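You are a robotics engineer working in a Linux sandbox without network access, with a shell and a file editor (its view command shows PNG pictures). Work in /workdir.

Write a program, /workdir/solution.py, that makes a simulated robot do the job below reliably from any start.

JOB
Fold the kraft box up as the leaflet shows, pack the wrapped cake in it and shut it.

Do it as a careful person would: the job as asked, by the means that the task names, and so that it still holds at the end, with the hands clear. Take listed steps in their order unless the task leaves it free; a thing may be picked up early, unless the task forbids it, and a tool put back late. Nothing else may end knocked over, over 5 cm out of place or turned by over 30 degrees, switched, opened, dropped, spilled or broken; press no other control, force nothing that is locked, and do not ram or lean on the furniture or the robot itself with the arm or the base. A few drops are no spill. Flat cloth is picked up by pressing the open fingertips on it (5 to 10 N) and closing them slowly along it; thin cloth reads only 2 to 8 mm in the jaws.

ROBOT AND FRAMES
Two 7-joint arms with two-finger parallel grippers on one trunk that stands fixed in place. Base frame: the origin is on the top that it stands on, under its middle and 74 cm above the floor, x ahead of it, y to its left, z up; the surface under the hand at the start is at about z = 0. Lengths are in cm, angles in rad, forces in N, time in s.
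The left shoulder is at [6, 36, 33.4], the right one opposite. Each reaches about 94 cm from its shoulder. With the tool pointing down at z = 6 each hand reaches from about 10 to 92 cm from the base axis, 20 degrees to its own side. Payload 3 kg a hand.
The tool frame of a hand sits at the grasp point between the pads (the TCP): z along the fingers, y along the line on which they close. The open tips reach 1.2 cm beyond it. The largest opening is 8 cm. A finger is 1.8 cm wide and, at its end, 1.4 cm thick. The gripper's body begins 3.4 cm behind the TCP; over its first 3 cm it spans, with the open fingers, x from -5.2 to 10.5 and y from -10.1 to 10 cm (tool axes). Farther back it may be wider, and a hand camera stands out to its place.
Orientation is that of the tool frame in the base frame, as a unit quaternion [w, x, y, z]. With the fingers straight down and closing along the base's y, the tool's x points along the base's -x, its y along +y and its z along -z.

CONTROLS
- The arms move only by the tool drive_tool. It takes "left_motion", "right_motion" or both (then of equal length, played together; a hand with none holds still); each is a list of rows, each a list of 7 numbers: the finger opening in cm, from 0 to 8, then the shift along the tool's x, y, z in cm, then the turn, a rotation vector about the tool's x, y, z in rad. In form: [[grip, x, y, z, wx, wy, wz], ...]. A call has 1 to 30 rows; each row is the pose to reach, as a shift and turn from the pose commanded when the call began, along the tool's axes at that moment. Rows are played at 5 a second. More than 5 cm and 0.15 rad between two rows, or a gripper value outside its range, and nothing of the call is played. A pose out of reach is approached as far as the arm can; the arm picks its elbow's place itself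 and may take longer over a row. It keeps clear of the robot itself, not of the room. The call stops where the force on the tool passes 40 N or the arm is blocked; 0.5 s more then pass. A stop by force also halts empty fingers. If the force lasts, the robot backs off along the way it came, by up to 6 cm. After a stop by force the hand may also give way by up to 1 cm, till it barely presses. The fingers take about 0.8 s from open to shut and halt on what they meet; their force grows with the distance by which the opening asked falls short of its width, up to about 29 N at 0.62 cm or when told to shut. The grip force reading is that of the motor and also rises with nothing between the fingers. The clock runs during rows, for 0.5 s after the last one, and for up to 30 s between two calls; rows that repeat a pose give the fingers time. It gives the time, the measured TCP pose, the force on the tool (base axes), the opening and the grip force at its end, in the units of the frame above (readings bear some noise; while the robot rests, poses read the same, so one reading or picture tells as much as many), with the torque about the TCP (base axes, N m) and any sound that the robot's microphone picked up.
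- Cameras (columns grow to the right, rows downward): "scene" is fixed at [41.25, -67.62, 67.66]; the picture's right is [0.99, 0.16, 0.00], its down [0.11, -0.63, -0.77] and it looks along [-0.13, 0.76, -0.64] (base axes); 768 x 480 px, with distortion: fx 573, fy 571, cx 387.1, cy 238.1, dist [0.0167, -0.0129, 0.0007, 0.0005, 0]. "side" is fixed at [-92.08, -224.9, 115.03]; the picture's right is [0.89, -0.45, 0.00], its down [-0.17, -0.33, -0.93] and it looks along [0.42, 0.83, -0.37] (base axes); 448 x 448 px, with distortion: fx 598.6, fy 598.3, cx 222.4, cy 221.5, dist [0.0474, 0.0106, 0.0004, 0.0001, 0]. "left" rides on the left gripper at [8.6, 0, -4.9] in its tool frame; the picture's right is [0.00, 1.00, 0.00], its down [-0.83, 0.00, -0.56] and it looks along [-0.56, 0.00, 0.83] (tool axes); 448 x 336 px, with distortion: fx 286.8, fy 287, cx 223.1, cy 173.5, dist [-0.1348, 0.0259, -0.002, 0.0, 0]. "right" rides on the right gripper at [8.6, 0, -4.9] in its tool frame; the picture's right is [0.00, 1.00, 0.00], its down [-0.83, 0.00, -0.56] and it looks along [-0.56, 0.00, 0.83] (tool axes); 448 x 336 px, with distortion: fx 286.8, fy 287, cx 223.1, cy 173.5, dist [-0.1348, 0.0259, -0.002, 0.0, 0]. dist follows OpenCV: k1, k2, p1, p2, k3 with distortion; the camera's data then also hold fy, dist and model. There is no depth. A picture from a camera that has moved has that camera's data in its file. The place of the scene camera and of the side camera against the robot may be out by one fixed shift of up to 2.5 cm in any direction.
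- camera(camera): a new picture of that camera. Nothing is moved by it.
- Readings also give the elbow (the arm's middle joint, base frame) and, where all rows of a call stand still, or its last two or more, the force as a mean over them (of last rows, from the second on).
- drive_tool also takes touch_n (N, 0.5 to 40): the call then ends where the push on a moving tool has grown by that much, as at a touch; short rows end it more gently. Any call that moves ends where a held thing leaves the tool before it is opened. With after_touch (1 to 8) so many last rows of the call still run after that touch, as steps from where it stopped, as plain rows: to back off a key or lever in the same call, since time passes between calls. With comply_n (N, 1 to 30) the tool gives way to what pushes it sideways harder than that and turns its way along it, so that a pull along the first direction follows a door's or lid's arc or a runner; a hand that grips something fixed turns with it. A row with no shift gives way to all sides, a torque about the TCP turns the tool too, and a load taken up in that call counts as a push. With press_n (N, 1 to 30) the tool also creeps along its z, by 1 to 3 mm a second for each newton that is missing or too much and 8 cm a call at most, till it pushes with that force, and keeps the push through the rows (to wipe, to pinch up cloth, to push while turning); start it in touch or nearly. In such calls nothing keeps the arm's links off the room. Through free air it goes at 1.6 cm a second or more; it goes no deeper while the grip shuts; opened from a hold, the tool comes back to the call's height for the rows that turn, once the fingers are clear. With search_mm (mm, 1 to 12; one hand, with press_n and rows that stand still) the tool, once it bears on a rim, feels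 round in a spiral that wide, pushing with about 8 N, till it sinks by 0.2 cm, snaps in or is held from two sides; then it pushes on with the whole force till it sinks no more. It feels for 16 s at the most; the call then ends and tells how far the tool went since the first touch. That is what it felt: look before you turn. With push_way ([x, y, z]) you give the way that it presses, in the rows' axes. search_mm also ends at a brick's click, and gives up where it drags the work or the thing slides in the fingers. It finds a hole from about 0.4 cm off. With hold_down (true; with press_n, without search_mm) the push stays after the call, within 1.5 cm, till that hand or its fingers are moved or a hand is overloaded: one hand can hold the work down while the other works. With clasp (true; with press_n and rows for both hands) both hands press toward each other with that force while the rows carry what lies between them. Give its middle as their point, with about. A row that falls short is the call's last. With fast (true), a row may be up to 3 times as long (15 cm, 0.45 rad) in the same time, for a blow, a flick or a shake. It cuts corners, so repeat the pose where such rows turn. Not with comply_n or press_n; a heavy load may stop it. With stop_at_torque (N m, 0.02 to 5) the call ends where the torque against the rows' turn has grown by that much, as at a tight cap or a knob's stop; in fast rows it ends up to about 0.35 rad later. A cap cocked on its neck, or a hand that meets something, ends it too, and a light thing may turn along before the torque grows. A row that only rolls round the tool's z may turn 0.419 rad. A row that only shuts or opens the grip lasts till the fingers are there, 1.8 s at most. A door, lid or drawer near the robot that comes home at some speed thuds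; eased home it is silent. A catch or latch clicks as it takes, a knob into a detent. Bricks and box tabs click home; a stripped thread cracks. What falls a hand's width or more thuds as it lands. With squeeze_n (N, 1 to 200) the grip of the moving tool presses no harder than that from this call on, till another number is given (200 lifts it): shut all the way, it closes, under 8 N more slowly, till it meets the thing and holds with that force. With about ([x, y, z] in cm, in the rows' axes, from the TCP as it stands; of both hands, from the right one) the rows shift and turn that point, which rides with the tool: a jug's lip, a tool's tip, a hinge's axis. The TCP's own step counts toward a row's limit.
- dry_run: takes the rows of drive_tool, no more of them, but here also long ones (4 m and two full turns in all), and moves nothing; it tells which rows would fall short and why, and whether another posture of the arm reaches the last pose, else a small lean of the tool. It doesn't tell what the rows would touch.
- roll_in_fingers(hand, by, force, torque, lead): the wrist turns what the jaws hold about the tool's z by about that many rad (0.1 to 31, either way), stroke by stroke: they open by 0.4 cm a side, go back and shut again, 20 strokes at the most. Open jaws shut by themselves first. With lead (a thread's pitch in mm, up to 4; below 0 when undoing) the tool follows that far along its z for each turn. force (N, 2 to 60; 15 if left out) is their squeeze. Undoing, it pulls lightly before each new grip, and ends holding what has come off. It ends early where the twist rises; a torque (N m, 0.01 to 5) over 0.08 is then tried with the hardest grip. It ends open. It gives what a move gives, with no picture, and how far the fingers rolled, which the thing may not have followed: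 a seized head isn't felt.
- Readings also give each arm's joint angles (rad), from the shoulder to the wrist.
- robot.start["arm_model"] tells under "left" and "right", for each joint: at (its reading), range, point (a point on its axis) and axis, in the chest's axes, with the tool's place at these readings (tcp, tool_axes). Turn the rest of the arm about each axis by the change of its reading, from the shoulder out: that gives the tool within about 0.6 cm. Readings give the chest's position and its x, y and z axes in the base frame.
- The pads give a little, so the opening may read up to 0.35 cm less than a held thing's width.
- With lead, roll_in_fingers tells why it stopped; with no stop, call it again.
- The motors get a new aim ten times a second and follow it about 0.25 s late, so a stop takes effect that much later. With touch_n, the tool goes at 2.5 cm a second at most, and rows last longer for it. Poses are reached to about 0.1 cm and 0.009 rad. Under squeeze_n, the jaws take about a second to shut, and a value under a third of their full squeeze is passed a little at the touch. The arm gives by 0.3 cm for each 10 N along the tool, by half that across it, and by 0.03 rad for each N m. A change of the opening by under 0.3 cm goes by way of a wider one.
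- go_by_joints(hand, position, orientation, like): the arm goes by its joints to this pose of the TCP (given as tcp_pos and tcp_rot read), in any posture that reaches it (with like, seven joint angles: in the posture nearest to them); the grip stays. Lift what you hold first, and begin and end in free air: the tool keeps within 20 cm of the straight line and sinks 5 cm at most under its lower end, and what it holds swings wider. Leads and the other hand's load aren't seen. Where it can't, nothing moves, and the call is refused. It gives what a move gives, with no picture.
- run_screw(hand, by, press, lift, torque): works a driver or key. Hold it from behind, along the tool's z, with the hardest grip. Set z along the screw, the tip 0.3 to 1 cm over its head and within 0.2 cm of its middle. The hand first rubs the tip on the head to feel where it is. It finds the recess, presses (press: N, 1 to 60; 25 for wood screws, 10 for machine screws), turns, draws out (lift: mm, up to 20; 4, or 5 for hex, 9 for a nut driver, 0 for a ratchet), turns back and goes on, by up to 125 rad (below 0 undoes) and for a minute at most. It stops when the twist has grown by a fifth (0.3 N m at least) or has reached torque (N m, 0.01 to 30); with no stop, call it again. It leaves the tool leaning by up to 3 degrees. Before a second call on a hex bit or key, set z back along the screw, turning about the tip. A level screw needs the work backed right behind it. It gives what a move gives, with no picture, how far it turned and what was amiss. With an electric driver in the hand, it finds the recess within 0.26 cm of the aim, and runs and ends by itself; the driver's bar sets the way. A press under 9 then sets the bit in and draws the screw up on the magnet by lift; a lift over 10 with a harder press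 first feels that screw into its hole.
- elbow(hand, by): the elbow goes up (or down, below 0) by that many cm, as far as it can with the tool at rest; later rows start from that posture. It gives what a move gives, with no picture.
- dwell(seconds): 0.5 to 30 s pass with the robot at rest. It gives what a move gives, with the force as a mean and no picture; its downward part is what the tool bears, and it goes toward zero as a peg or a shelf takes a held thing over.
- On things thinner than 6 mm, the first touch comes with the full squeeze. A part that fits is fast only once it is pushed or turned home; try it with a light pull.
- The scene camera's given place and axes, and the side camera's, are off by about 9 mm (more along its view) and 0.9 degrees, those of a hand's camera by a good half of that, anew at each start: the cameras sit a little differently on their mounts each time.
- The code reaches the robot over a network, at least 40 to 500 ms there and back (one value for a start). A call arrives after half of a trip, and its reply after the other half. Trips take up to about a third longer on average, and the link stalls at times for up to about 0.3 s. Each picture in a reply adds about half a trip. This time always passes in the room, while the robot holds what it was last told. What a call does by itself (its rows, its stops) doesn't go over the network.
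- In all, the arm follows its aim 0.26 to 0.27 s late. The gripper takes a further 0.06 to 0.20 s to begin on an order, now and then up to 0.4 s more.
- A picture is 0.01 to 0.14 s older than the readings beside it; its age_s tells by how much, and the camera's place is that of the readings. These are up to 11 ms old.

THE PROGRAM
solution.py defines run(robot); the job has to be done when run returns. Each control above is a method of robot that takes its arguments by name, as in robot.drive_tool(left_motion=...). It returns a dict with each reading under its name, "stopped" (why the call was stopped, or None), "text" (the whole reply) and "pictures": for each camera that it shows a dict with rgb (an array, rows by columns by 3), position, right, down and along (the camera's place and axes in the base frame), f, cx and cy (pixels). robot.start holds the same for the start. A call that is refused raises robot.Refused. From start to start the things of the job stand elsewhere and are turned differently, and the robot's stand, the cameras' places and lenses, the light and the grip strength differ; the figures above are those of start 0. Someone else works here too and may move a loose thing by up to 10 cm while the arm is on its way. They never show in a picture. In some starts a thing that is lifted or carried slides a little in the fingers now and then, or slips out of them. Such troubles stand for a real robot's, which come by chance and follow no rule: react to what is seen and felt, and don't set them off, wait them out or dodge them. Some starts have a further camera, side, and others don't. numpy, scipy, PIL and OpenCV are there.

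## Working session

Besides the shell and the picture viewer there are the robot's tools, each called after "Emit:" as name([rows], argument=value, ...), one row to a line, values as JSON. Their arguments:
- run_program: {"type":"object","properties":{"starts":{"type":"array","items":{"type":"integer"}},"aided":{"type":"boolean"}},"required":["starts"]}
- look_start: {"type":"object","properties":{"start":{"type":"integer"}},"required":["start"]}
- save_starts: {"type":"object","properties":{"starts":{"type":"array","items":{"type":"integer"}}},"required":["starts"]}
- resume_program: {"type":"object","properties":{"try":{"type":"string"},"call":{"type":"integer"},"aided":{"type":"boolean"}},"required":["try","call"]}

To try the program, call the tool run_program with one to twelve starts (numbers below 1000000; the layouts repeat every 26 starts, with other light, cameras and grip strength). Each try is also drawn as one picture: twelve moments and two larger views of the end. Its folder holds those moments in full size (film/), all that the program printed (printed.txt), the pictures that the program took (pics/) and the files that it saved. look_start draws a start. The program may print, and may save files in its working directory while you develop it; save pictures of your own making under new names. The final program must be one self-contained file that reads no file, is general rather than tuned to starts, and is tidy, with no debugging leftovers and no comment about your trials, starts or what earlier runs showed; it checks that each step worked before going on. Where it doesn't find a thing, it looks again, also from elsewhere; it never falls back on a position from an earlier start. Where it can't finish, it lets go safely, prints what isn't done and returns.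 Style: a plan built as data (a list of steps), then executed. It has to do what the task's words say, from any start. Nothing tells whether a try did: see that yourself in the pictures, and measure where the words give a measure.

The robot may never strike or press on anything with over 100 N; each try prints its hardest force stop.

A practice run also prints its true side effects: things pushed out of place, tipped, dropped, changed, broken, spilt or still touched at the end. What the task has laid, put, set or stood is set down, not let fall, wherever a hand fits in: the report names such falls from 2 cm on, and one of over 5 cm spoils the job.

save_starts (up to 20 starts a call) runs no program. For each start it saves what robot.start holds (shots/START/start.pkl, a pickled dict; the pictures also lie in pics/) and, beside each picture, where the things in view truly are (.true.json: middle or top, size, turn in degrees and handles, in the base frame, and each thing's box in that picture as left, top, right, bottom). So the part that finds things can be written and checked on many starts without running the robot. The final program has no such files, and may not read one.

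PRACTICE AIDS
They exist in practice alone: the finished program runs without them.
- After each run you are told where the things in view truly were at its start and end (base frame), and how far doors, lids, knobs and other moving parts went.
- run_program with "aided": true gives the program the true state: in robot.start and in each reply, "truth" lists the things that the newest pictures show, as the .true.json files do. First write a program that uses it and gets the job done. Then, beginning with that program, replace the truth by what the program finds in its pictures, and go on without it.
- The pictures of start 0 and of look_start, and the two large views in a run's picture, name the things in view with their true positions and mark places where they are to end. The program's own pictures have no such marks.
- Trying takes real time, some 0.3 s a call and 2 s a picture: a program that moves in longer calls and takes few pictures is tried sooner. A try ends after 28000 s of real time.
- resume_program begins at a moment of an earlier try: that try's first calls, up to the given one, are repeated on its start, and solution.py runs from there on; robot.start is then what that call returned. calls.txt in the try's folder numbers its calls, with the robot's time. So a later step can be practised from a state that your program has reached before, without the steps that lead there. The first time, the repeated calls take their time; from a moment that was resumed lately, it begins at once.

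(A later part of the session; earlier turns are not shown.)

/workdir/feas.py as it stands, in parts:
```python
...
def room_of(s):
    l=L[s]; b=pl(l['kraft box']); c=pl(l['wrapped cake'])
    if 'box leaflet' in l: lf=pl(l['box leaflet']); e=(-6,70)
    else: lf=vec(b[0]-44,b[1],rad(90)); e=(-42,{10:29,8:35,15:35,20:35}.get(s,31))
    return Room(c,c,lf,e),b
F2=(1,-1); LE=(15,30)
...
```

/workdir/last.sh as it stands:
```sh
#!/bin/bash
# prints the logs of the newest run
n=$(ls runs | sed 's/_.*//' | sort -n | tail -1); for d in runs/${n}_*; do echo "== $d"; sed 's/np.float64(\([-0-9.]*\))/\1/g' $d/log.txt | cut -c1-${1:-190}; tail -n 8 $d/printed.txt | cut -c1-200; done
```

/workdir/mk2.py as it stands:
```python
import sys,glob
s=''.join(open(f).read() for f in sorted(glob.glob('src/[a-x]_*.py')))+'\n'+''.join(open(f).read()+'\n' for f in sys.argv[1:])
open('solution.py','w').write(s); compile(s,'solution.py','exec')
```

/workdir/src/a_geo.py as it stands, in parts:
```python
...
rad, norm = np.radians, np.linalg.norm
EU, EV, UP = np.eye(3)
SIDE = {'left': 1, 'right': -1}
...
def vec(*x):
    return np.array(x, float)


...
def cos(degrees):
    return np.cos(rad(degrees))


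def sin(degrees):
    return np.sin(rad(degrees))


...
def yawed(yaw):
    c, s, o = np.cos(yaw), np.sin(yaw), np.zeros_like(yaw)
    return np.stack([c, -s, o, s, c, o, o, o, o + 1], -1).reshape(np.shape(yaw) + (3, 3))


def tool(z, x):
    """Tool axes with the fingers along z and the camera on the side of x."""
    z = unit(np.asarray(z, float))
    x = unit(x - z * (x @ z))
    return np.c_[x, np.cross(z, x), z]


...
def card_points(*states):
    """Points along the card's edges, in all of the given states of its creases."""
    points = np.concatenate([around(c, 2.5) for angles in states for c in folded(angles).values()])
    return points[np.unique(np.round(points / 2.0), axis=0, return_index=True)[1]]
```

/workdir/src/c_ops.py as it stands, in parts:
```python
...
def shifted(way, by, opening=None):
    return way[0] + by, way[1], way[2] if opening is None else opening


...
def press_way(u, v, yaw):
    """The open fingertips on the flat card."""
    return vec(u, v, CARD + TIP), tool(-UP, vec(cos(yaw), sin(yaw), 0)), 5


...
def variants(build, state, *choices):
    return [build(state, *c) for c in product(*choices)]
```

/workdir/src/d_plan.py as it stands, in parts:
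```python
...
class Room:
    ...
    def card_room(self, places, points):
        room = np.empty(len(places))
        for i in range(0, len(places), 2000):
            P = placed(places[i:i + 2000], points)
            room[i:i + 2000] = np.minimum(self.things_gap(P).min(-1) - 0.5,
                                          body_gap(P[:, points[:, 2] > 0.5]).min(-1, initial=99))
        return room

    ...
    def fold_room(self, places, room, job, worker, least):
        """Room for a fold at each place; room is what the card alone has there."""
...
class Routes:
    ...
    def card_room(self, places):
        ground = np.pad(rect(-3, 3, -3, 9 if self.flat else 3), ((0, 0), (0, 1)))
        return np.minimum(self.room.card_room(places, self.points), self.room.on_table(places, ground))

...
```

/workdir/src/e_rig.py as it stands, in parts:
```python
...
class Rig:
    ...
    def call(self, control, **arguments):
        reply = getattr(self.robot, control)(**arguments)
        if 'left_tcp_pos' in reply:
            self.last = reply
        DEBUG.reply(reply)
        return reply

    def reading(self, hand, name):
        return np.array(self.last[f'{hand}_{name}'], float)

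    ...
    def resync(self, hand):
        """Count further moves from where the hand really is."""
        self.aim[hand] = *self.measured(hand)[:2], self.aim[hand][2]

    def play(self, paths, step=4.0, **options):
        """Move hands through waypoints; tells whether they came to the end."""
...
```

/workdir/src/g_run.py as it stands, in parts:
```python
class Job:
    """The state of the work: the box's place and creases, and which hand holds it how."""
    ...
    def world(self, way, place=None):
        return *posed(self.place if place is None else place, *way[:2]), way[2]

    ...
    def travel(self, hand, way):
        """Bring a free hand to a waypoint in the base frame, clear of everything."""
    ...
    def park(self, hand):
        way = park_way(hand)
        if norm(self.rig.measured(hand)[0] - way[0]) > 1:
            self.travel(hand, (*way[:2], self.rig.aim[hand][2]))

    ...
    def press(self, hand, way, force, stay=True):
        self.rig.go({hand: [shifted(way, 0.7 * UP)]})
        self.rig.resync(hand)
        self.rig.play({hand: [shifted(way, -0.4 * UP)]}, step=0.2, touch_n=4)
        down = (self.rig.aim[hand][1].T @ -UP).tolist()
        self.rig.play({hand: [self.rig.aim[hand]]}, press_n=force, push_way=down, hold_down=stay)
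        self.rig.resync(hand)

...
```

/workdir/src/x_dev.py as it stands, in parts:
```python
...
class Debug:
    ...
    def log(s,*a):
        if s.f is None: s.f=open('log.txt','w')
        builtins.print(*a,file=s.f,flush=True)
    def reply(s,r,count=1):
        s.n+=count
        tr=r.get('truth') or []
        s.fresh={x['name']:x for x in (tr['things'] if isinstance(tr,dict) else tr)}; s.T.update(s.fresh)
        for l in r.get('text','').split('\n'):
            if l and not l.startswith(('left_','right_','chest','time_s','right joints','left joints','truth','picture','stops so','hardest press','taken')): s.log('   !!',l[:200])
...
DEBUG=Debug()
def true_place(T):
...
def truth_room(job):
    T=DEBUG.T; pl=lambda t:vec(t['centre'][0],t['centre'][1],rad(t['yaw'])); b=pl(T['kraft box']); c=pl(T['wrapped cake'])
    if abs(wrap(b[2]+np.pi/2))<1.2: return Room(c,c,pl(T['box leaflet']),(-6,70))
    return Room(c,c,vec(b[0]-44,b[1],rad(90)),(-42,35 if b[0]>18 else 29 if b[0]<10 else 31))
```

Emit:
run_program(starts=[9], aided=true)

```text
start 9: the program ran to its end; ended at 61 s after 39 calls; force stops 10, the hardest at 40 N; side effects: kraft is still touched; picture: runs/031_start9/film.png
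truly, at the start (base frame, cm): kraft box middle [18.1, 8.8, 0.1], turned -59.0 degrees; wrapped cake middle [21.5, -27.0, 2.7], turned -89.0 degrees; kraft box inside top [18.4, 9.1, 0.2], turned -59.0 degrees; kraft box tuck flap middle [42.5, 23.7, 0.1], turned to -0.0 degrees (shut 90.0, open 0.0); kraft box lid middle [34.5, 18.9, 0.1], turned to -0.0 degrees (shut 90.0, open 0.0); box leaflet middle [59.7, 2.7, 13.3], turned -99.0 degrees; kraft box right lid wing middle [40.1, 9.9, 0.1], turned to 0.0 degrees (shut 90.0, open 0.0); kraft box left lid wing middle [29.2, 27.9, 0.1], turned to 0.0 degrees (shut 90.0, open 0.0); kraft box back wall middle [26.4, 13.9, 0.1], turned to -0.0 degrees (shut 90.0, open 0.0); kraft box right back ear middle [32.0, 4.3, 0.1], turned to 0.0 degrees (shut 90.0, open 0.0); kraft box left back ear middle [20.5, 23.3, 0.1], turned to 0.0 degrees (shut 90.0, open 0.0); kraft box right inner wall middle [28.4, -8.1, 0.1], turned to 0.0 degrees (shut 90.0, open 0.0); cake tray middle [21.5, -27.0, 0.6], turned -89.0 degrees; kraft box right wall top middle [26.4, -4.9, 0.1], turned to 0.0 degrees (shut 90.0, open 0.0)
truly, at the end (base frame, cm): kraft box middle [16.7, 8.3, 0.1], turned -58.0 degrees; wrapped cake middle [21.5, -27.0, 2.7], turned -89.0 degrees; kraft box inside top [17.1, 8.5, 0.2], turned -58.0 degrees; kraft box front wall middle [8.6, 3.2, 0.1], turned to 0.2 degrees (shut 90.0, open 0.0); kraft box back wall middle [25.0, 13.5, 0.1], turned to 0.0 degrees (shut 90.0, open 0.0); kraft box right outer wall middle [23.2, -2.0, 0.1], turned to 0.0 degrees (shut 90.0, open 0.0); kraft box left outer wall middle [10.3, 18.7, 0.1], turned to 0.0 degrees (shut 90.0, open 0.0); kraft box right front ear middle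 [14.5, -6.1, 0.1], turned to 0.1 degrees (shut 90.0, open 0.0); kraft box left front ear middle [2.8, 12.7, 0.1], turned to 0.3 degrees (shut 90.0, open 0.0); kraft box right back ear middle [30.7, 4.0, 0.1], turned to 0.2 degrees (shut 90.0, open 0.0); kraft box right wall top middle [25.3, -5.3, 0.1], turned to 0.0 degrees (shut 90.0, open 0.0); kraft box left back ear middle [18.9, 22.8, 0.1], turned to 0.3 degrees (shut 90.0, open 0.0); kraft box right inner wall middle [27.3, -8.5, 0.1], turned to 0.0 degrees (shut 90.0, open 0.0); kraft box lid middle [33.1, 18.6, 0.1], turned to -0.0 degrees (shut 90.0, open 0.0); kraft box left inner wall middle [6.2, 25.1, 0.1], turned to -0.0 degrees (shut 90.0, open 0.0); kraft box right lid wing middle [38.7, 9.7, 0.1], turned to 0.1 degrees (shut 90.0, open 0.0)
truly, parts that move: kraft box tuck flap turns from 90 (shut) to 0 (open) degrees: -0 at the start, -0 to -0 on the way, -0 at the end; kraft box lid turns from 90 (shut) to 0 (open) degrees: -0 at the start, -0 to -0 on the way, -0 at the end; kraft box right lid wing turns from 90 (shut) to 0 (open) degrees: 0 at the start, 0 to 0.1 on the way, 0.1 at the end; kraft box left lid wing turns from 90 (shut) to 0 (open) degrees: 0 at the start, 0 to 0 on the way, 0 at the end; kraft box back wall turns from 90 (shut) to 0 (open) degrees: -0 at the start, -0 to -0 on the way, 0 at the end; kraft box right back ear turns from 90 (shut) to 0 (open) degrees: 0 at the start, 0 to 0.2 on the way, 0.2 at the end; kraft box left back ear turns from 90 (shut) to 0 (open) degrees: 0 at the start, 0 to 0.3 on the way, 0.3 at the end; kraft box right inner wall turns from 90 (shut) to 0 (open) degrees: 0 at the start, 0 to 0 on the way, 0 at the end
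```

```bash
cd /workdir; ./last.sh 220
```

```text
== runs/031_start9
   find_box [ 18.1   8.8 -58.5] None
   travel left stops 0 score 11.2
   travel right stops 0 score 0.4
   !! stopped in row 6 (right hand): the force on the tool changed by as much as was asked; the commanded pose now lies on the row's line, as far along as the tool got
   !! stopped in row 2 (right hand): the force on the tool passed its limit at 40 N (the readings are from after the stop); the commanded pose is now the measured one
[5. 0. 0.] N 8 step 0.5 0.14 -> [ 0.   0.  -0.2] F0 [-1.  -3.8  9.9] F [ 0.4 -0.3 -0.8] T [-0.02  0.01  0.01] z 1.41 1.43 [ 18.1   8.8 -58.8]
[ 0. -4.  0.] N 8 step 1.5 0.14 -> [-0.1 -1.6  0.4] F0 [-0.8 -1.7  7.5] F [-1.   2.5  8.9] T [-0.14 -0.11  0.11] z 1.4 1.42 [ 18.    7.2 -58.5]
   !! stopped in row 2 (right hand): the force on the tool passed its limit at 40 N (the readings are from after the stop); the commanded pose is now the measured one
[0. 4. 0.] N 14 step 1.5 0.14 -> [ 0.1  0.4 -0.1] F0 [-0.8  2.9 13.6] F [ 0.  -1.1  1.2] T [-0.02 -0.04 -0.01] z 1.41 1.43 [ 18.1   7.6 -58.6]
   !! stopped in row 2 (right hand): the force on the tool passed its limit at 40 N (the readings are from after the stop); the commanded pose is now the measured one
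[ 0. -4.  0.] N 14 step 0.5 0.14 -> [ 0.  -0.1  0.4] F0 [-1.8 -5.7 14.4] F [0.7 0.  0.3] T [-0.03  0.02  0.02] z 1.42 1.44 [ 18.1   7.5 -58.2]
[ 0.  0. 20.] N 8 step 1 0.03 -> [-0.1  0.   2.2] F0 [-1.  -2.3  8.7] F [-1.7  1.8  8.8] T [-0.04 -0.03 -0.25] z 1.42 1.43 [ 18.    7.5 -56.1]
[  0.   0. -20.] N 8 step 1 0.1 -> [-0.1 -0.1 -1.2] F0 [-0.3  0.3  6.8] F [ 1.9 -0.7  9.7] T [-0.07 -0.03  0.02] z 1.42 1.44 [ 17.9   7.4 -57.3]
[ 0.  0. 20.] N 14 step 1 0.03 -> [0.  0.  2.2] F0 [ 0.6 -3.5 14.7] F [-1.5  0.  13.7] T [-0.04  0.   -0.45] z 1.43 1.43 [ 17.9   7.4 -55.1]
[  0.   0. -20.] N 14 step 1 0.1 -> [-0.1  0.  -2.2] F0 [-2.5 -1.8 15.7] F [ 0.3 -1.5 14.8] T [-0.06  0.01  0.19] z 1.43 1.43 [ 17.8   7.4 -57.3]
[ 0.  0. 20.] N 4 step 1 0.03 -> [-0.1  0.   1.2] F0 [0.3 1.6 4.5] F [-0.7  0.6  3.7] T [-0.04  0.01 -0.03] z 1.44 1.44 [ 17.7   7.4 -56.1]
   !! stopped in row 7 (right hand): the force on the tool passed its limit at 40 N (the readings are from after the stop); the commanded pose is now the measured one
[  0.   0. -20.] N 20 step 1 0.03 -> [ 0.   0.  -1.2] F0 [-2.8 -6.  21. ] F [-0.4 -0.7  2.6] T [0.02 0.04 0.06] z 1.42 1.45 [ 17.7   7.4 -57.3]
   !! stopped in row 4 (right hand): the force on the tool passed its limit at 40 N (the readings are from after the stop); the commanded pose is now the measured one
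[0. 5. 0.] N 12 step 0.5 0.14 -> [ 0.1  0.6 -0.4] F0 [-0.9 -4.2 11.1] F [-0.2  0.1  1.5] T [-0.02 -0.01  0.  ] z 1.43 1.44 [ 17.8   8.  -57.6]
   !! stopped in row 4 (right hand): the force on the tool passed its limit at 40 N (the readings are from after the stop); the commanded pose is now the measured one
[-5.  0.  0.] N 12 step 0.5 0.14 -> [-0.7 -0.1 -0.2] F0 [-0.6 -4.  11.6] F [-0.6 -0.5  0.8] T [-0.04 -0.01  0.  ] z 1.43 1.45 [ 17.1   7.9 -57.9]
   !! stopped in row 6 (right hand): the force on the tool passed its limit at 40 N (the readings are from after the stop); the commanded pose is now the measured one
[-3.  0.  0.] N 12 step 0.5 0.14 -> [-1.   0.1 -0.4] F0 [-1.2 -3.5 11.9] F [-0.7  0.2  0. ] T [-0.02 -0.04 -0.02] z 1.43 1.43 [ 16.1   8.  -58.2]
   !! stopped in row 4 (right hand): the force on the tool passed its limit at 40 N (the readings are from after the stop); the commanded pose is now the measured one
[3. 0. 0.] N 12 step 0.5 0.14 -> [0.6 0.1 0.4] F0 [-1.5 -4.8 11.6] F [-0.2 -0.1  0.1] T [ 0.01  0.04 -0.02] z 1.41 1.42 [ 16.7   8.1 -57.9]
   !! stopped in row 2 (right hand): the force on the tool passed its limit at 40 N (the readings are from after the stop); the commanded pose is now the measured one
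[0. 5. 0.] N 12 step 0.5 0.14 -> [0.  0.1 0. ] F0 [-1.8 -2.9 10.3] F [0.1 0.5 0.2] T [-0.04  0.02  0.02] z 1.4 1.44 [ 16.7   8.2 -57.9]
   !! stopped in row 2 (right hand): the force on the tool passed its limit at 40 N (the readings are from after the stop); the commanded pose is now the measured one
[0. 4. 0.] N 12 step 0.5 0.14 -> [0.  0.1 0. ] F0 [ 0.  -3.8 12.4] F [-0.1  0.1 -0.1] T [-0.06  0.02 -0.01] z 1.4 1.45 [ 16.7   8.3 -57.9]
```

```bash
cd /workdir; cat > t_b.py <<'E'
Job.find_box=truth_find_box
def run(robot):
    DEBUG.reply(robot.start,0); job=Job(robot); job.room=truth_room(job); job.find_box(); g=job.rig; h='right'
    job.park('left')
    way=job.world(press_way(0,0,270)); way=shifted(way,0,8)
    job.travel(h,shifted(way,7*UP)); job.press(h,way,4,stay=False); g.call('camera',camera=h)
    def drag(d,N,step,pos=False):
        b0=true_place(DEBUG.T); n=int(round(max(norm(d[:2])/step,abs(rad(d[2]))*5/step,1)))
        g.play({h:[g.aim[h]]*3},press_n=N); g.resync(h); f0=g.reading(h,'contact_force'); p,R,o=g.aim[h]
        path=[(p+vec(d[0],d[1],0)*k,yawed(rad(d[2])*k)@R,o) for k in np.arange(1,n+1)/n]; t=g.last['time_s']
        ok=g.play({h:path},**({} if pos else dict(press_n=N))); g.resync(h)
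        DEBUG.log(d,'N',N,'step',step,pos,'->',((true_place(DEBUG.T)-b0)*[1,1,57.3]).round(1),'hand',(g.aim[h][0]-p).round(2),'F0',f0,'F',g.reading(h,'contact_force'),'Tz',g.reading(h,'torque')[2],'dt %.1f'%(g.last['time_s']-t),ok)
    drag(vec(3,0,0),3,0.1); drag(vec(3,0,0),6,0.1); drag(vec(0,-3,0),12,0.1); drag(vec(0,4,0),3,0.2); drag(vec(0,-4,0),6,0.2); drag(vec(0,4,0),2,0.5); drag(vec(0,-4,0),3,0.5)
    drag(vec(0,3,0),8,0.1,True); drag(vec(0,-4,0),8,0.25,True); drag(vec(0,4,8),5,0.15); drag(vec(0,-4,16),5,0.15)
    g.play({h:[shifted(g.aim[h],0.5*UP),shifted(g.aim[h],0.5*UP,0)]}); g.resync(h); job.press(h,shifted(g.aim[h],(1.43-g.aim[h][0][2])*UP),4,False)
    drag(vec(0,4,0),4,0.15); drag(vec(0,-4,0),4,0.4); drag(vec(-4,0,0),8,0.4)
E
python3 mk2.py t_b.py
```

```text
(no output)
```

Emit:
run_program(starts=[9], aided=true)

```text
start 9: the program ran to its end; ended at 99 s after 38 calls; force stops 2, the hardest at 40 N; side effects: kraft is still touched; picture: runs/032_start9/film.png
truly, at the start (base frame, cm): kraft box middle [18.1, 8.8, 0.1], turned -59.0 degrees; wrapped cake middle [21.5, -27.0, 2.7], turned -89.0 degrees; kraft box inside top [18.4, 9.1, 0.2], turned -59.0 degrees; kraft box tuck flap middle [42.5, 23.7, 0.1], turned to -0.0 degrees (shut 90.0, open 0.0); kraft box lid middle [34.5, 18.9, 0.1], turned to -0.0 degrees (shut 90.0, open 0.0); box leaflet middle [59.7, 2.7, 13.3], turned -99.0 degrees; kraft box right lid wing middle [40.1, 9.9, 0.1], turned to 0.0 degrees (shut 90.0, open 0.0); kraft box left lid wing middle [29.2, 27.9, 0.1], turned to 0.0 degrees (shut 90.0, open 0.0); kraft box back wall middle [26.4, 13.9, 0.1], turned to -0.0 degrees (shut 90.0, open 0.0); kraft box right back ear middle [32.0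, 4.3, 0.1], turned to 0.0 degrees (shut 90.0, open 0.0); kraft box left back ear middle [20.5, 23.3, 0.1], turned to 0.0 degrees (shut 90.0, open 0.0); kraft box right inner wall middle [28.4, -8.1, 0.1], turned to 0.0 degrees (shut 90.0, open 0.0); cake tray middle [21.5, -27.0, 0.6], turned -89.0 degrees; kraft box right wall top middle [26.4, -4.9, 0.1], turned to 0.0 degrees (shut 90.0, open 0.0)
truly, at the end (base frame, cm): kraft box middle [19.1, 6.5, 0.1], turned -54.0 degrees; wrapped cake middle [21.5, -27.0, 2.7], turned -89.0 degrees; kraft box inside top [19.4, 6.7, 0.2], turned -54.0 degrees; kraft box front wall middle [11.3, 0.8, 0.1], turned to 0.1 degrees (shut 90.0, open 0.0); kraft box right outer wall middle [26.3, -3.3, 0.1], turned to 0.0 degrees (shut 90.0, open 0.0); kraft box back wall middle [26.9, 12.3, 0.1], turned to 0.0 degrees (shut 90.0, open 0.0); kraft box right front ear middle [18.0, -8.1, 0.1], turned to 0.0 degrees (shut 90.0, open 0.0); kraft box right back ear middle [33.3, 3.3, 0.1], turned to 0.1 degrees (shut 90.0, open 0.0); kraft box right wall top middle [28.6, -6.4, 0.1], turned to 0.0 degrees (shut 90.0, open 0.0); kraft box left outer wall middle [11.8, 16.3, 0.1], turned to 0.0 degrees (shut 90.0, open 0.0); kraft box left front ear middle [4.8, 9.8, 0.1], turned to 0.0 degrees (shut 90.0, open 0.0); kraft box right inner wall middle [30.8, -9.4, 0.1], turned to 0.0 degrees (shut 90.0, open 0.0); kraft box lid middle [34.6, 18.0, 0.1], turned to -0.0 degrees (shut 90.0, open 0.0); kraft box right lid wing middle [40.9, 9.6, 0.1], turned to 0.0 degrees (shut 90.0, open 0.0); kraft box left inner wall middle [7.3, 22.4, 0.1], turned to -0.0 degrees (shut 90.0, open 0.0); kraft box left lid wing middle [28.4, 26.5, 0.1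], turned to 0.1 degrees (shut 90.0, open 0.0)
truly, parts that move: kraft box tuck flap turns from 90 (shut) to 0 (open) degrees: -0 at the start, -0 to -0 on the way, -0 at the end; kraft box lid turns from 90 (shut) to 0 (open) degrees: -0 at the start, -0 to -0 on the way, -0 at the end; kraft box right lid wing turns from 90 (shut) to 0 (open) degrees: 0 at the start, 0 to 0 on the way, 0 at the end; kraft box left lid wing turns from 90 (shut) to 0 (open) degrees: 0 at the start, 0 to 0.1 on the way, 0.1 at the end; kraft box back wall turns from 90 (shut) to 0 (open) degrees: -0 at the start, -0 to -0 on the way, 0 at the end; kraft box right back ear turns from 90 (shut) to 0 (open) degrees: 0 at the start, 0 to 0.1 on the way, 0.1 at the end; kraft box left back ear turns from 90 (shut) to 0 (open) degrees: 0 at the start, 0 to 0 on the way, 0 at the end; kraft box right inner wall turns from 90 (shut) to 0 (open) degrees: 0 at the start, 0 to 0 on the way, 0 at the end
```

```bash
cd /workdir; ./last.sh 220 | grep -v '!!'
```

```text
== runs/032_start9
   find_box [ 18.1   8.8 -58.5] None
   travel left stops 0 score 11.2
   travel right stops 0 score 0.4
[3. 0. 0.] N 3 step 0.1 False -> [1.  0.3 0. ] hand [ 2.93 -0.06  0.  ] F0 [ 0.  -1.5  5.3] F [-1.2 -1.5  3.4] Tz -0.01 dt 6.8 True
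[3. 0. 0.] N 6 step 0.1 False -> [1.7 0.3 1. ] hand [ 2.99  0.04 -0.01] F0 [-1.6 -1.2  5.7] F [-1.1 -0.3  4.9] Tz -0.02 dt 7.0 True
[ 0. -3.  0.] N 12 step 0.1 False -> [ 0.  -0.6  0. ] hand [ 0.19 -1.    0.01] F0 [-2.  -4.6 12.5] F [ 0.8 -0.8  4.2] Tz 0.02 dt 3.6 False
[0. 4. 0.] N 3 step 0.2 False -> [ 0.2  1.1 -0.6] hand [0.01 4.03 0.  ] F0 [-0.6 -1.5  5. ] F [-0.2 -1.1  3.5] Tz 0.04 dt 4.9 True
[ 0. -4.  0.] N 6 step 0.2 False -> [-0.1 -1.9  0.6] hand [ 0.06 -3.9  -0.01] F0 [-0.3 -1.1  6.8] F [-1.8  2.5  6.7] Tz 0.0 dt 4.8 True
[0. 4. 0.] N 2 step 0.5 False -> [0.1 0.5 0. ] hand [ 0.01  4.03 -0.03] F0 [ 0.5 -0.3  0.9] F [ 0.  -1.2  3.9] Tz 0.04 dt 2.4 True
[ 0. -4.  0.] N 3 step 0.5 False -> [ 0.  -0.8  0. ] hand [-0.01 -3.98  0.04] F0 [-0.4 -0.6  4.1] F [0.7 0.9 2.6] Tz 0.02 dt 2.4 True
[0. 3. 0.] N 8 step 0.1 True -> [ 0.   0.5 -0.2] hand [-0.03  0.69  0.01] F0 [-1.7 -1.1  8.5] F [ 1.3 -1.6  1.2] Tz 0.02 dt 2.8 False
[ 0. -4.  0.] N 8 step 0.25 True -> [-0.1 -1.9  0.2] hand [ 0.09 -3.86  0.02] F0 [-1.2 -3.2  8.1] F [-0.1  1.2  8.1] Tz 0.0 dt 4.0 True
[0. 4. 8.] N 5 step 0.15 False -> [0.2 1.4 1. ] hand [-0.08  3.9  -0.01] F0 [0.6 2.1 6. ] F [ 0.8 -0.9  6.6] Tz 0.0 dt 6.2 True
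[ 0. -4. 16.] N 5 step 0.15 False -> [ 0.1 -2.2  4.7] hand [ 0.09 -3.98 -0.01] F0 [-0.1 -1.4  5.3] F [-0.4  1.8  3.7] Tz -0.01 dt 6.2 True
[0. 4. 0.] N 4 step 0.15 False -> [ 0.1  1.5 -0.3] hand [0.   4.02 0.02] F0 [0.1 0.2 3.7] F [0.9 0.2 2.4] Tz -0.01 dt 6.2 True
[ 0. -4.  0.] N 4 step 0.4 False -> [ 0.1 -0.9  0.3] hand [ 0.01 -4.01  0.  ] F0 [ 0.4 -0.8  4.3] F [0.1 0.8 3.1] Tz 0.01 dt 2.8 True
[-4.  0.  0.] N 8 step 0.4 False -> [-2.3  0.3 -1.5] hand [-3.98 -0.04  0.  ] F0 [-1.2  0.   6.9] F [ 2.6 -1.4  7.6] Tz 0.02 dt 2.7 True
```

```bash
cd /workdir; cat > t_b.py <<'E'
Job.find_box=truth_find_box
def run(robot):
    DEBUG.reply(robot.start,0); job=Job(robot); job.room=truth_room(job); job.find_box(); g=job.rig; h='right'
    job.park('left')
    def drag(d,N,step):
        b0=true_place(DEBUG.T); n=int(round(max(norm(d[:2])/step,abs(rad(d[2]))*5/step,1)))
        g.play({h:[g.aim[h]]*2},press_n=N,push_way=(g.aim[h][1].T@-UP).tolist()); g.resync(h); f0=g.reading(h,'contact_force'); p,R,o=g.aim[h]
        path=[(p+vec(d[0],d[1],0)*k,yawed(rad(d[2])*k)@R,o) for k in np.arange(1,n+1)/n]; t=g.last['time_s']
        ok=g.play({h:path},press_n=N,push_way=(R.T@-UP).tolist()); g.resync(h)
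        DEBUG.log(d,'N',N,'step',step,'->',((true_place(DEBUG.T)-b0)*[1,1,57.3]).round(1),'hand',(g.aim[h][0]-p).round(2),'F0',f0,'F',g.reading(h,'contact_force'),'dt %.1f'%(g.last['time_s']-t),ok)
    for name,z,x,o,low in (('ytilt35 open',vec(-sin(35),0,-cos(35)),-EU,6,vec(-0.9,0,1.23)),('ytilt12 shut',vec(-sin(12),0,-cos(12)),-EU,0,vec(-0.9,0,1.23)),('xtilt15 shut',vec(0,sin(15),-cos(15)),EU,0,vec(0,1.45,1.23))):
        R=tool(z,x); job.place=true_place(DEBUG.T)
        if name[0]=='x': low=min((low,low*[1,-1,1]),key=lambda c:(R@c)[2])
        way=job.place*[1,1,0]+vec(1,0,0.2)-R@low,R,o; DEBUG.log(name)
        job.travel(h,shifted(way,7*UP)); job.press(h,way,4,stay=False); g.call('camera',camera=h); DEBUG.log('touch z',g.aim[h][0][2]-way[0][2])
        drag(vec(4,0,0),6,0.4); drag(vec(0,-4,0),6,0.4); drag(vec(-4,0,0),6,1); drag(vec(0,4,0),6,1); drag(vec(3,0,0),10,0.4); drag(vec(-3,0,0),3,0.4)
        g.play({h:[shifted(g.aim[h],6*UP)]})
E
python3 mk2.py t_b.py
```

```text
(no output)
```

Emit:
run_program(starts=[9], aided=true)

```text
start 9: the program ran to its end; ended at 96 s after 57 calls; force stops 2, the hardest at 40 N; side effects: none; picture: runs/033_start9/film.png
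truly, at the start (base frame, cm): kraft box middle [18.1, 8.8, 0.1], turned -59.0 degrees; wrapped cake middle [21.5, -27.0, 2.7], turned -89.0 degrees; kraft box inside top [18.4, 9.1, 0.2], turned -59.0 degrees; kraft box tuck flap middle [42.5, 23.7, 0.1], turned to -0.0 degrees (shut 90.0, open 0.0); kraft box lid middle [34.5, 18.9, 0.1], turned to -0.0 degrees (shut 90.0, open 0.0); box leaflet middle [59.7, 2.7, 13.3], turned -99.0 degrees; kraft box right lid wing middle [40.1, 9.9, 0.1], turned to 0.0 degrees (shut 90.0, open 0.0); kraft box left lid wing middle [29.2, 27.9, 0.1], turned to 0.0 degrees (shut 90.0, open 0.0); kraft box back wall middle [26.4, 13.9, 0.1], turned to -0.0 degrees (shut 90.0, open 0.0); kraft box right back ear middle [32.0, 4.3, 0.1], turned to 0.0 degrees (shut 90.0, open 0.0); kraft box left back ear middle [20.5, 23.3, 0.1], turned to 0.0 degrees (shut 90.0, open 0.0); kraft box right inner wall middle [28.4, -8.1, 0.1], turned to 0.0 degrees (shut 90.0, open 0.0); cake tray middle [21.5, -27.0, 0.6], turned -89.0 degrees; kraft box right wall top middle [26.4, -4.9, 0.1], turned to 0.0 degrees (shut 90.0, open 0.0)
truly, at the end (base frame, cm): kraft box middle [20.4, 8.5, 0.1], turned -60.0 degrees; wrapped cake middle [21.5, -27.0, 2.7], turned -89.0 degrees; kraft box inside top [20.7, 8.7, 0.2], turned -60.0 degrees; kraft box back wall middle [28.8, 13.4, 0.1], turned to 0.0 degrees (shut 90.0, open 0.0); kraft box front wall middle [12.1, 3.6, 0.1], turned to 0.1 degrees (shut 90.0, open 0.0); kraft box left outer wall middle [14.2, 19.0, 0.1], turned to 0.0 degrees (shut 90.0, open 0.0); kraft box right outer wall middle [26.6, -2.0, 0.1], turned to 0.0 degrees (shut 90.0, open 0.0); kraft box left back ear middle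 [23.0, 22.9, 0.1], turned to 0.2 degrees (shut 90.0, open 0.0); kraft box left front ear middle [6.6, 13.2, 0.1], turned to 0.2 degrees (shut 90.0, open 0.0); kraft box right back ear middle [34.2, 3.8, 0.1], turned to 0.1 degrees (shut 90.0, open 0.0); kraft box right front ear middle [17.8, -5.9, 0.1], turned to 0.0 degrees (shut 90.0, open 0.0); kraft box left wall top middle [12.3, 22.3, 0.1], turned to -0.0 degrees (shut 90.0, open 0.0); kraft box right wall top middle [28.5, -5.3, 0.1], turned to 0.0 degrees (shut 90.0, open 0.0); kraft box lid middle [37.0, 18.3, 0.1], turned to -0.0 degrees (shut 90.0, open 0.0); kraft box left inner wall middle [10.4, 25.6, 0.1], turned to 0.0 degrees (shut 90.0, open 0.0); kraft box right inner wall middle [30.4, -8.6, 0.1], turned to 0.0 degrees (shut 90.0, open 0.0)
truly, parts that move: kraft box tuck flap turns from 90 (shut) to 0 (open) degrees: -0 at the start, -0 to -0 on the way, -0 at the end; kraft box lid turns from 90 (shut) to 0 (open) degrees: -0 at the start, -0 to -0 on the way, -0 at the end; kraft box right lid wing turns from 90 (shut) to 0 (open) degrees: 0 at the start, 0 to 0 on the way, 0 at the end; kraft box left lid wing turns from 90 (shut) to 0 (open) degrees: 0 at the start, 0 to 0 on the way, 0 at the end; kraft box back wall turns from 90 (shut) to 0 (open) degrees: -0 at the start, -0 to -0 on the way, 0 at the end; kraft box right back ear turns from 90 (shut) to 0 (open) degrees: 0 at the start, 0 to 0.1 on the way, 0.1 at the end; kraft box left back ear turns from 90 (shut) to 0 (open) degrees: 0 at the start, 0 to 0.2 on the way, 0.2 at the end; kraft box right inner wall turns from 90 (shut) to 0 (open) degrees: 0 at the start, 0 to 0 on the way, 0 at the end
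```

```bash
cd /workdir; ./last.sh 220 | grep -v '!!'
```

```text
== runs/033_start9
   find_box [ 18.1   8.8 -58.5] None
   travel left stops 0 score 11.2
ytilt35 open
   travel right stops 0 score 0.7
touch z -0.0237758071914016
[4. 0. 0.] N 6 step 0.4 -> [2.5 0.1 1. ] hand [ 4.03  0.02 -0.01] F0 [-1.7 -1.7  6.1] F [-2.3  0.8  4.6] dt 2.9 True
[ 0. -4.  0.] N 6 step 0.4 -> [ 0.  -2.2  0. ] hand [-0.01 -3.96  0.02] F0 [-1.6  0.6  4.8] F [0.4 1.6 3.3] dt 2.8 True
[-4.  0.  0.] N 6 step 1 -> [-2.2  0.2 -1. ] hand [-4.04 -0.07  0.01] F0 [0.3 0.8 7.6] F [1.3 0.1 3. ] dt 1.6 True
[0. 4. 0.] N 6 step 1 -> [-0.1  2.  -0.4] hand [0.02 4.05 0.01] F0 [0.8 0.1 4.8] F [ 0.1 -1.4  4.8] dt 1.6 True
[3. 0. 0.] N 10 step 0.4 -> [2.3 0.1 0.4] hand [2.88 0.01 0.01] F0 [ 0.6 -2.2 10.2] F [-2.7 -0.2  9.5] dt 2.5 True
[-3.  0.  0.] N 3 step 0.4 -> [-1.1  0.1  0. ] hand [-3.03  0.    0.01] F0 [-1.1 -0.2  3.2] F [1.7 0.6 3.3] dt 2.4 True
ytilt12 shut
   travel right stops 0 score 3.4
touch z -0.010242070638564194
[4. 0. 0.] N 6 step 0.4 -> [2.1 0.2 0.4] hand [ 4.03 -0.02  0.  ] F0 [-1.1 -2.5  6.3] F [-0.6  0.9  4.7] dt 2.8 True
[ 0. -4.  0.] N 6 step 0.4 -> [ 0.2 -2.3  0.5] hand [ 0.02 -3.95  0.01] F0 [-1.8  0.5  5.2] F [-0.5  1.3  5.5] dt 2.9 True
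[-4.  0.  0.] N 6 step 1 -> [-2.   0.1 -0.2] hand [-4.04 -0.07 -0.01] F0 [-0.6  1.1  4.1] F [ 1.1 -1.6  4.8] dt 1.6 True
[0. 4. 0.] N 6 step 1 -> [ 0.   0.5 -0.6] hand [-0.01  0.72  0.  ] F0 [ 0.2 -2.4  6. ] F [-0.1 -0.1  0.3] dt 1.2 False
[3. 0. 0.] N 10 step 0.4 -> [ 0.8 -0.2  1. ] hand [ 1.05 -0.06  0.03] F0 [-0.2 -1.8  8.3] F [ 0.6 -1.3  2.6] dt 1.7 False
[-3.  0.  0.] N 3 step 0.4 -> [-1.   0.2 -0.7] hand [-3.04  0.04 -0.01] F0 [ 0.7 -0.6  3.8] F [ 2.1 -0.2  3.7] dt 2.4 True
xtilt15 shut
   travel right stops 0 score 0.6
touch z -0.013376381734208964
[4. 0. 0.] N 6 step 0.4 -> [3.  0.4 1. ] hand [ 4.    0.   -0.04] F0 [-1.3 -0.5  5.4] F [-1.6 -1.4  6.7] dt 2.9 True
[ 0. -4.  0.] N 6 step 0.4 -> [ 0.1 -3.1  1.5] hand [ 0.01 -3.88 -0.04] F0 [-2.   0.8  4.4] F [-1.6  2.6  6.2] dt 2.8 True
[-4.  0.  0.] N 6 step 1 -> [-3.4  0.  -2.5] hand [-3.91 -0.14  0.05] F0 [-1.1  1.5  6.1] F [ 1.5 -0.3  6. ] dt 1.6 True
[0. 4. 0.] N 6 step 1 -> [ 0.1  3.1 -1.3] hand [-0.06  4.   -0.01] F0 [ 1.4 -1.7  7.2] F [ 0.5 -1.7  5.9] dt 1.6 True
[3. 0. 0.] N 10 step 0.4 -> [2.7 0.2 1.3] hand [2.94 0.05 0.02] F0 [-1.7 -2.6 10.9] F [-1.8  0.5  8. ] dt 2.5 True
[-3.  0.  0.] N 3 step 0.4 -> [-1.6  0.2 -0.6] hand [-2.99 -0.01  0.01] F0 [-1.   0.2  2.6] F [ 0.9 -0.5  3. ] dt 2.4 True
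```

```bash
cd /workdir
cat > feas1.py <<'E'
exec(open('feas.py').read().split("if __name__")[0])
jobs=variants(raise_front,{},(3.5,-3.5),F2,F2,(0,15,25)); keys=list(product((3.5,-3.5),F2,F2,(0,15,25)))
for s in range(26):
    room,place=room_of(s); out=[]
    for dy in (-8,0,8):
        P=np.stack(np.meshgrid(np.arange(4,41,2.),np.arange(-26,27,2.),[place[2]+rad(dy)],indexing='ij'),-1).reshape(-1,3)
        card=room.card_room(P,card_points(*jobs[0]['states'])); best=np.full(len(P),-9.)
        for j,w in product(jobs,SIDE): best=np.maximum(best,room.fold_room(P,card.copy(),j,w,-1))
        i=best.argmax(); out.append('%.1f@%s n=%d'%(best[i],(P[i,:2]-place[:2]).round(),(best>0.5).sum()))
    print(s,np.degrees(place[2]).round(),out,flush=True)
E
python3 feas1.py
```

```text
0 -93.0 ['-1.1@[ 5. -1.] n=0', '-0.4@[ 5. -1.] n=0', '-0.1@[ 5. -1.] n=0']
1 -99.0 ['-1.0@[-2.  4.] n=0', '-1.0@[-2.  8.] n=0', '-1.1@[14. 46.] n=0']
2 115.0 ['-0.4@[7. 6.] n=0', '-0.1@[9. 6.] n=0', '0.3@[9. 6.] n=0']
3 -97.0 ['-1.1@[4. 2.] n=0', '-1.2@[4. 0.] n=0', '-0.3@[2. 6.] n=0']
4 62.0 ['-1.0@[2. 1.] n=0', '-1.0@[-2.  5.] n=0', '-1.0@[4. 9.] n=0']
5 72.0 ['0.6@[ 7. -9.] n=1', '-0.1@[  5. -13.] n=0', '0.5@[  5. -11.] n=2']
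6 60.0 ['-0.0@[  8. -17.] n=0', '0.3@[ 10. -11.] n=0', '-0.0@[ 10. -13.] n=0']
7 100.0 ['-1.0@[5. 1.] n=0', '-1.0@[-1. -1.] n=0', '-0.8@[9. 1.] n=0']
8 94.0 ['1.5@[  1. -18.] n=11', '1.5@[  1. -14.] n=15', '1.4@[  1. -16.] n=27']
9 -59.0 ['0.3@[2. 7.] n=0', '1.1@[6. 9.] n=3', '1.3@[6. 7.] n=5']
10 87.0 ['-0.7@[6. 9.] n=0', '-0.4@[6. 9.] n=0', '-0.5@[6. 7.] n=0']
11 98.0 ['-1.0@[9. 2.] n=0', '-1.0@[9. 2.] n=0', '-0.8@[11.  4.] n=0']
12 104.0 ['0.5@[ 3. -5.] n=1', '0.7@[ 5. -9.] n=3', '1.1@[ 5. -7.] n=4']
13 -96.0 ['0.6@[27. 41.] n=1', '1.2@[27. 39.] n=5', '1.4@[27. 39.] n=14']
14 -57.0 ['-1.1@[-2.  0.] n=0', '-1.0@[ 2. -4.] n=0', '-1.1@[ 4. -2.] n=0']
15 88.0 ['1.3@[ -0. -23.] n=13', '1.6@[ -0. -21.] n=9', '1.2@[ -0. -29.] n=12']
16 -79.0 ['0.0@[ 27. -32.] n=0', '-0.1@[ 27. -34.] n=0', '-0.8@[ 27. -38.] n=0']
17 51.0 ['-1.0@[14.  0.] n=0', '-1.0@[ 8. 10.] n=0', '-1.0@[8. 4.] n=0']
18 -74.0 ['-0.6@[ 1. -4.] n=0', '-1.0@[  1. -10.] n=0', '-1.0@[  1. -10.] n=0']
19 56.0 ['-1.0@[7. 1.] n=0', '-1.1@[ 5. -5.] n=0', '-1.0@[-1.  3.] n=0']
20 101.0 ['1.6@[  1. -11.] n=13', '1.5@[  1. -13.] n=23', '1.6@[  3. -27.] n=29']
21 -82.0 ['-0.1@[-1. -5.] n=0', '-0.1@[-1. -3.] n=0', '-0.9@[-1. -3.] n=0']
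22 100.0 ['0.4@[  5. -12.] n=0', '0.5@[  7. -24.] n=2', '1.1@[  7. -10.] n=4']
23 109.0 ['-0.9@[5. 5.] n=0', '-0.4@[7. 5.] n=0', '-0.2@[7. 5.] n=0']
24 -118.0 ['-1.6@[ 18. -30.] n=0', '-1.6@[ 18. -38.] n=0', '-1.3@[ 22. -38.] n=0']
25 113.0 ['0.8@[  4. -10.] n=4', '1.0@[  4. -10.] n=4', '1.2@[ 2. -6.] n=11']
```

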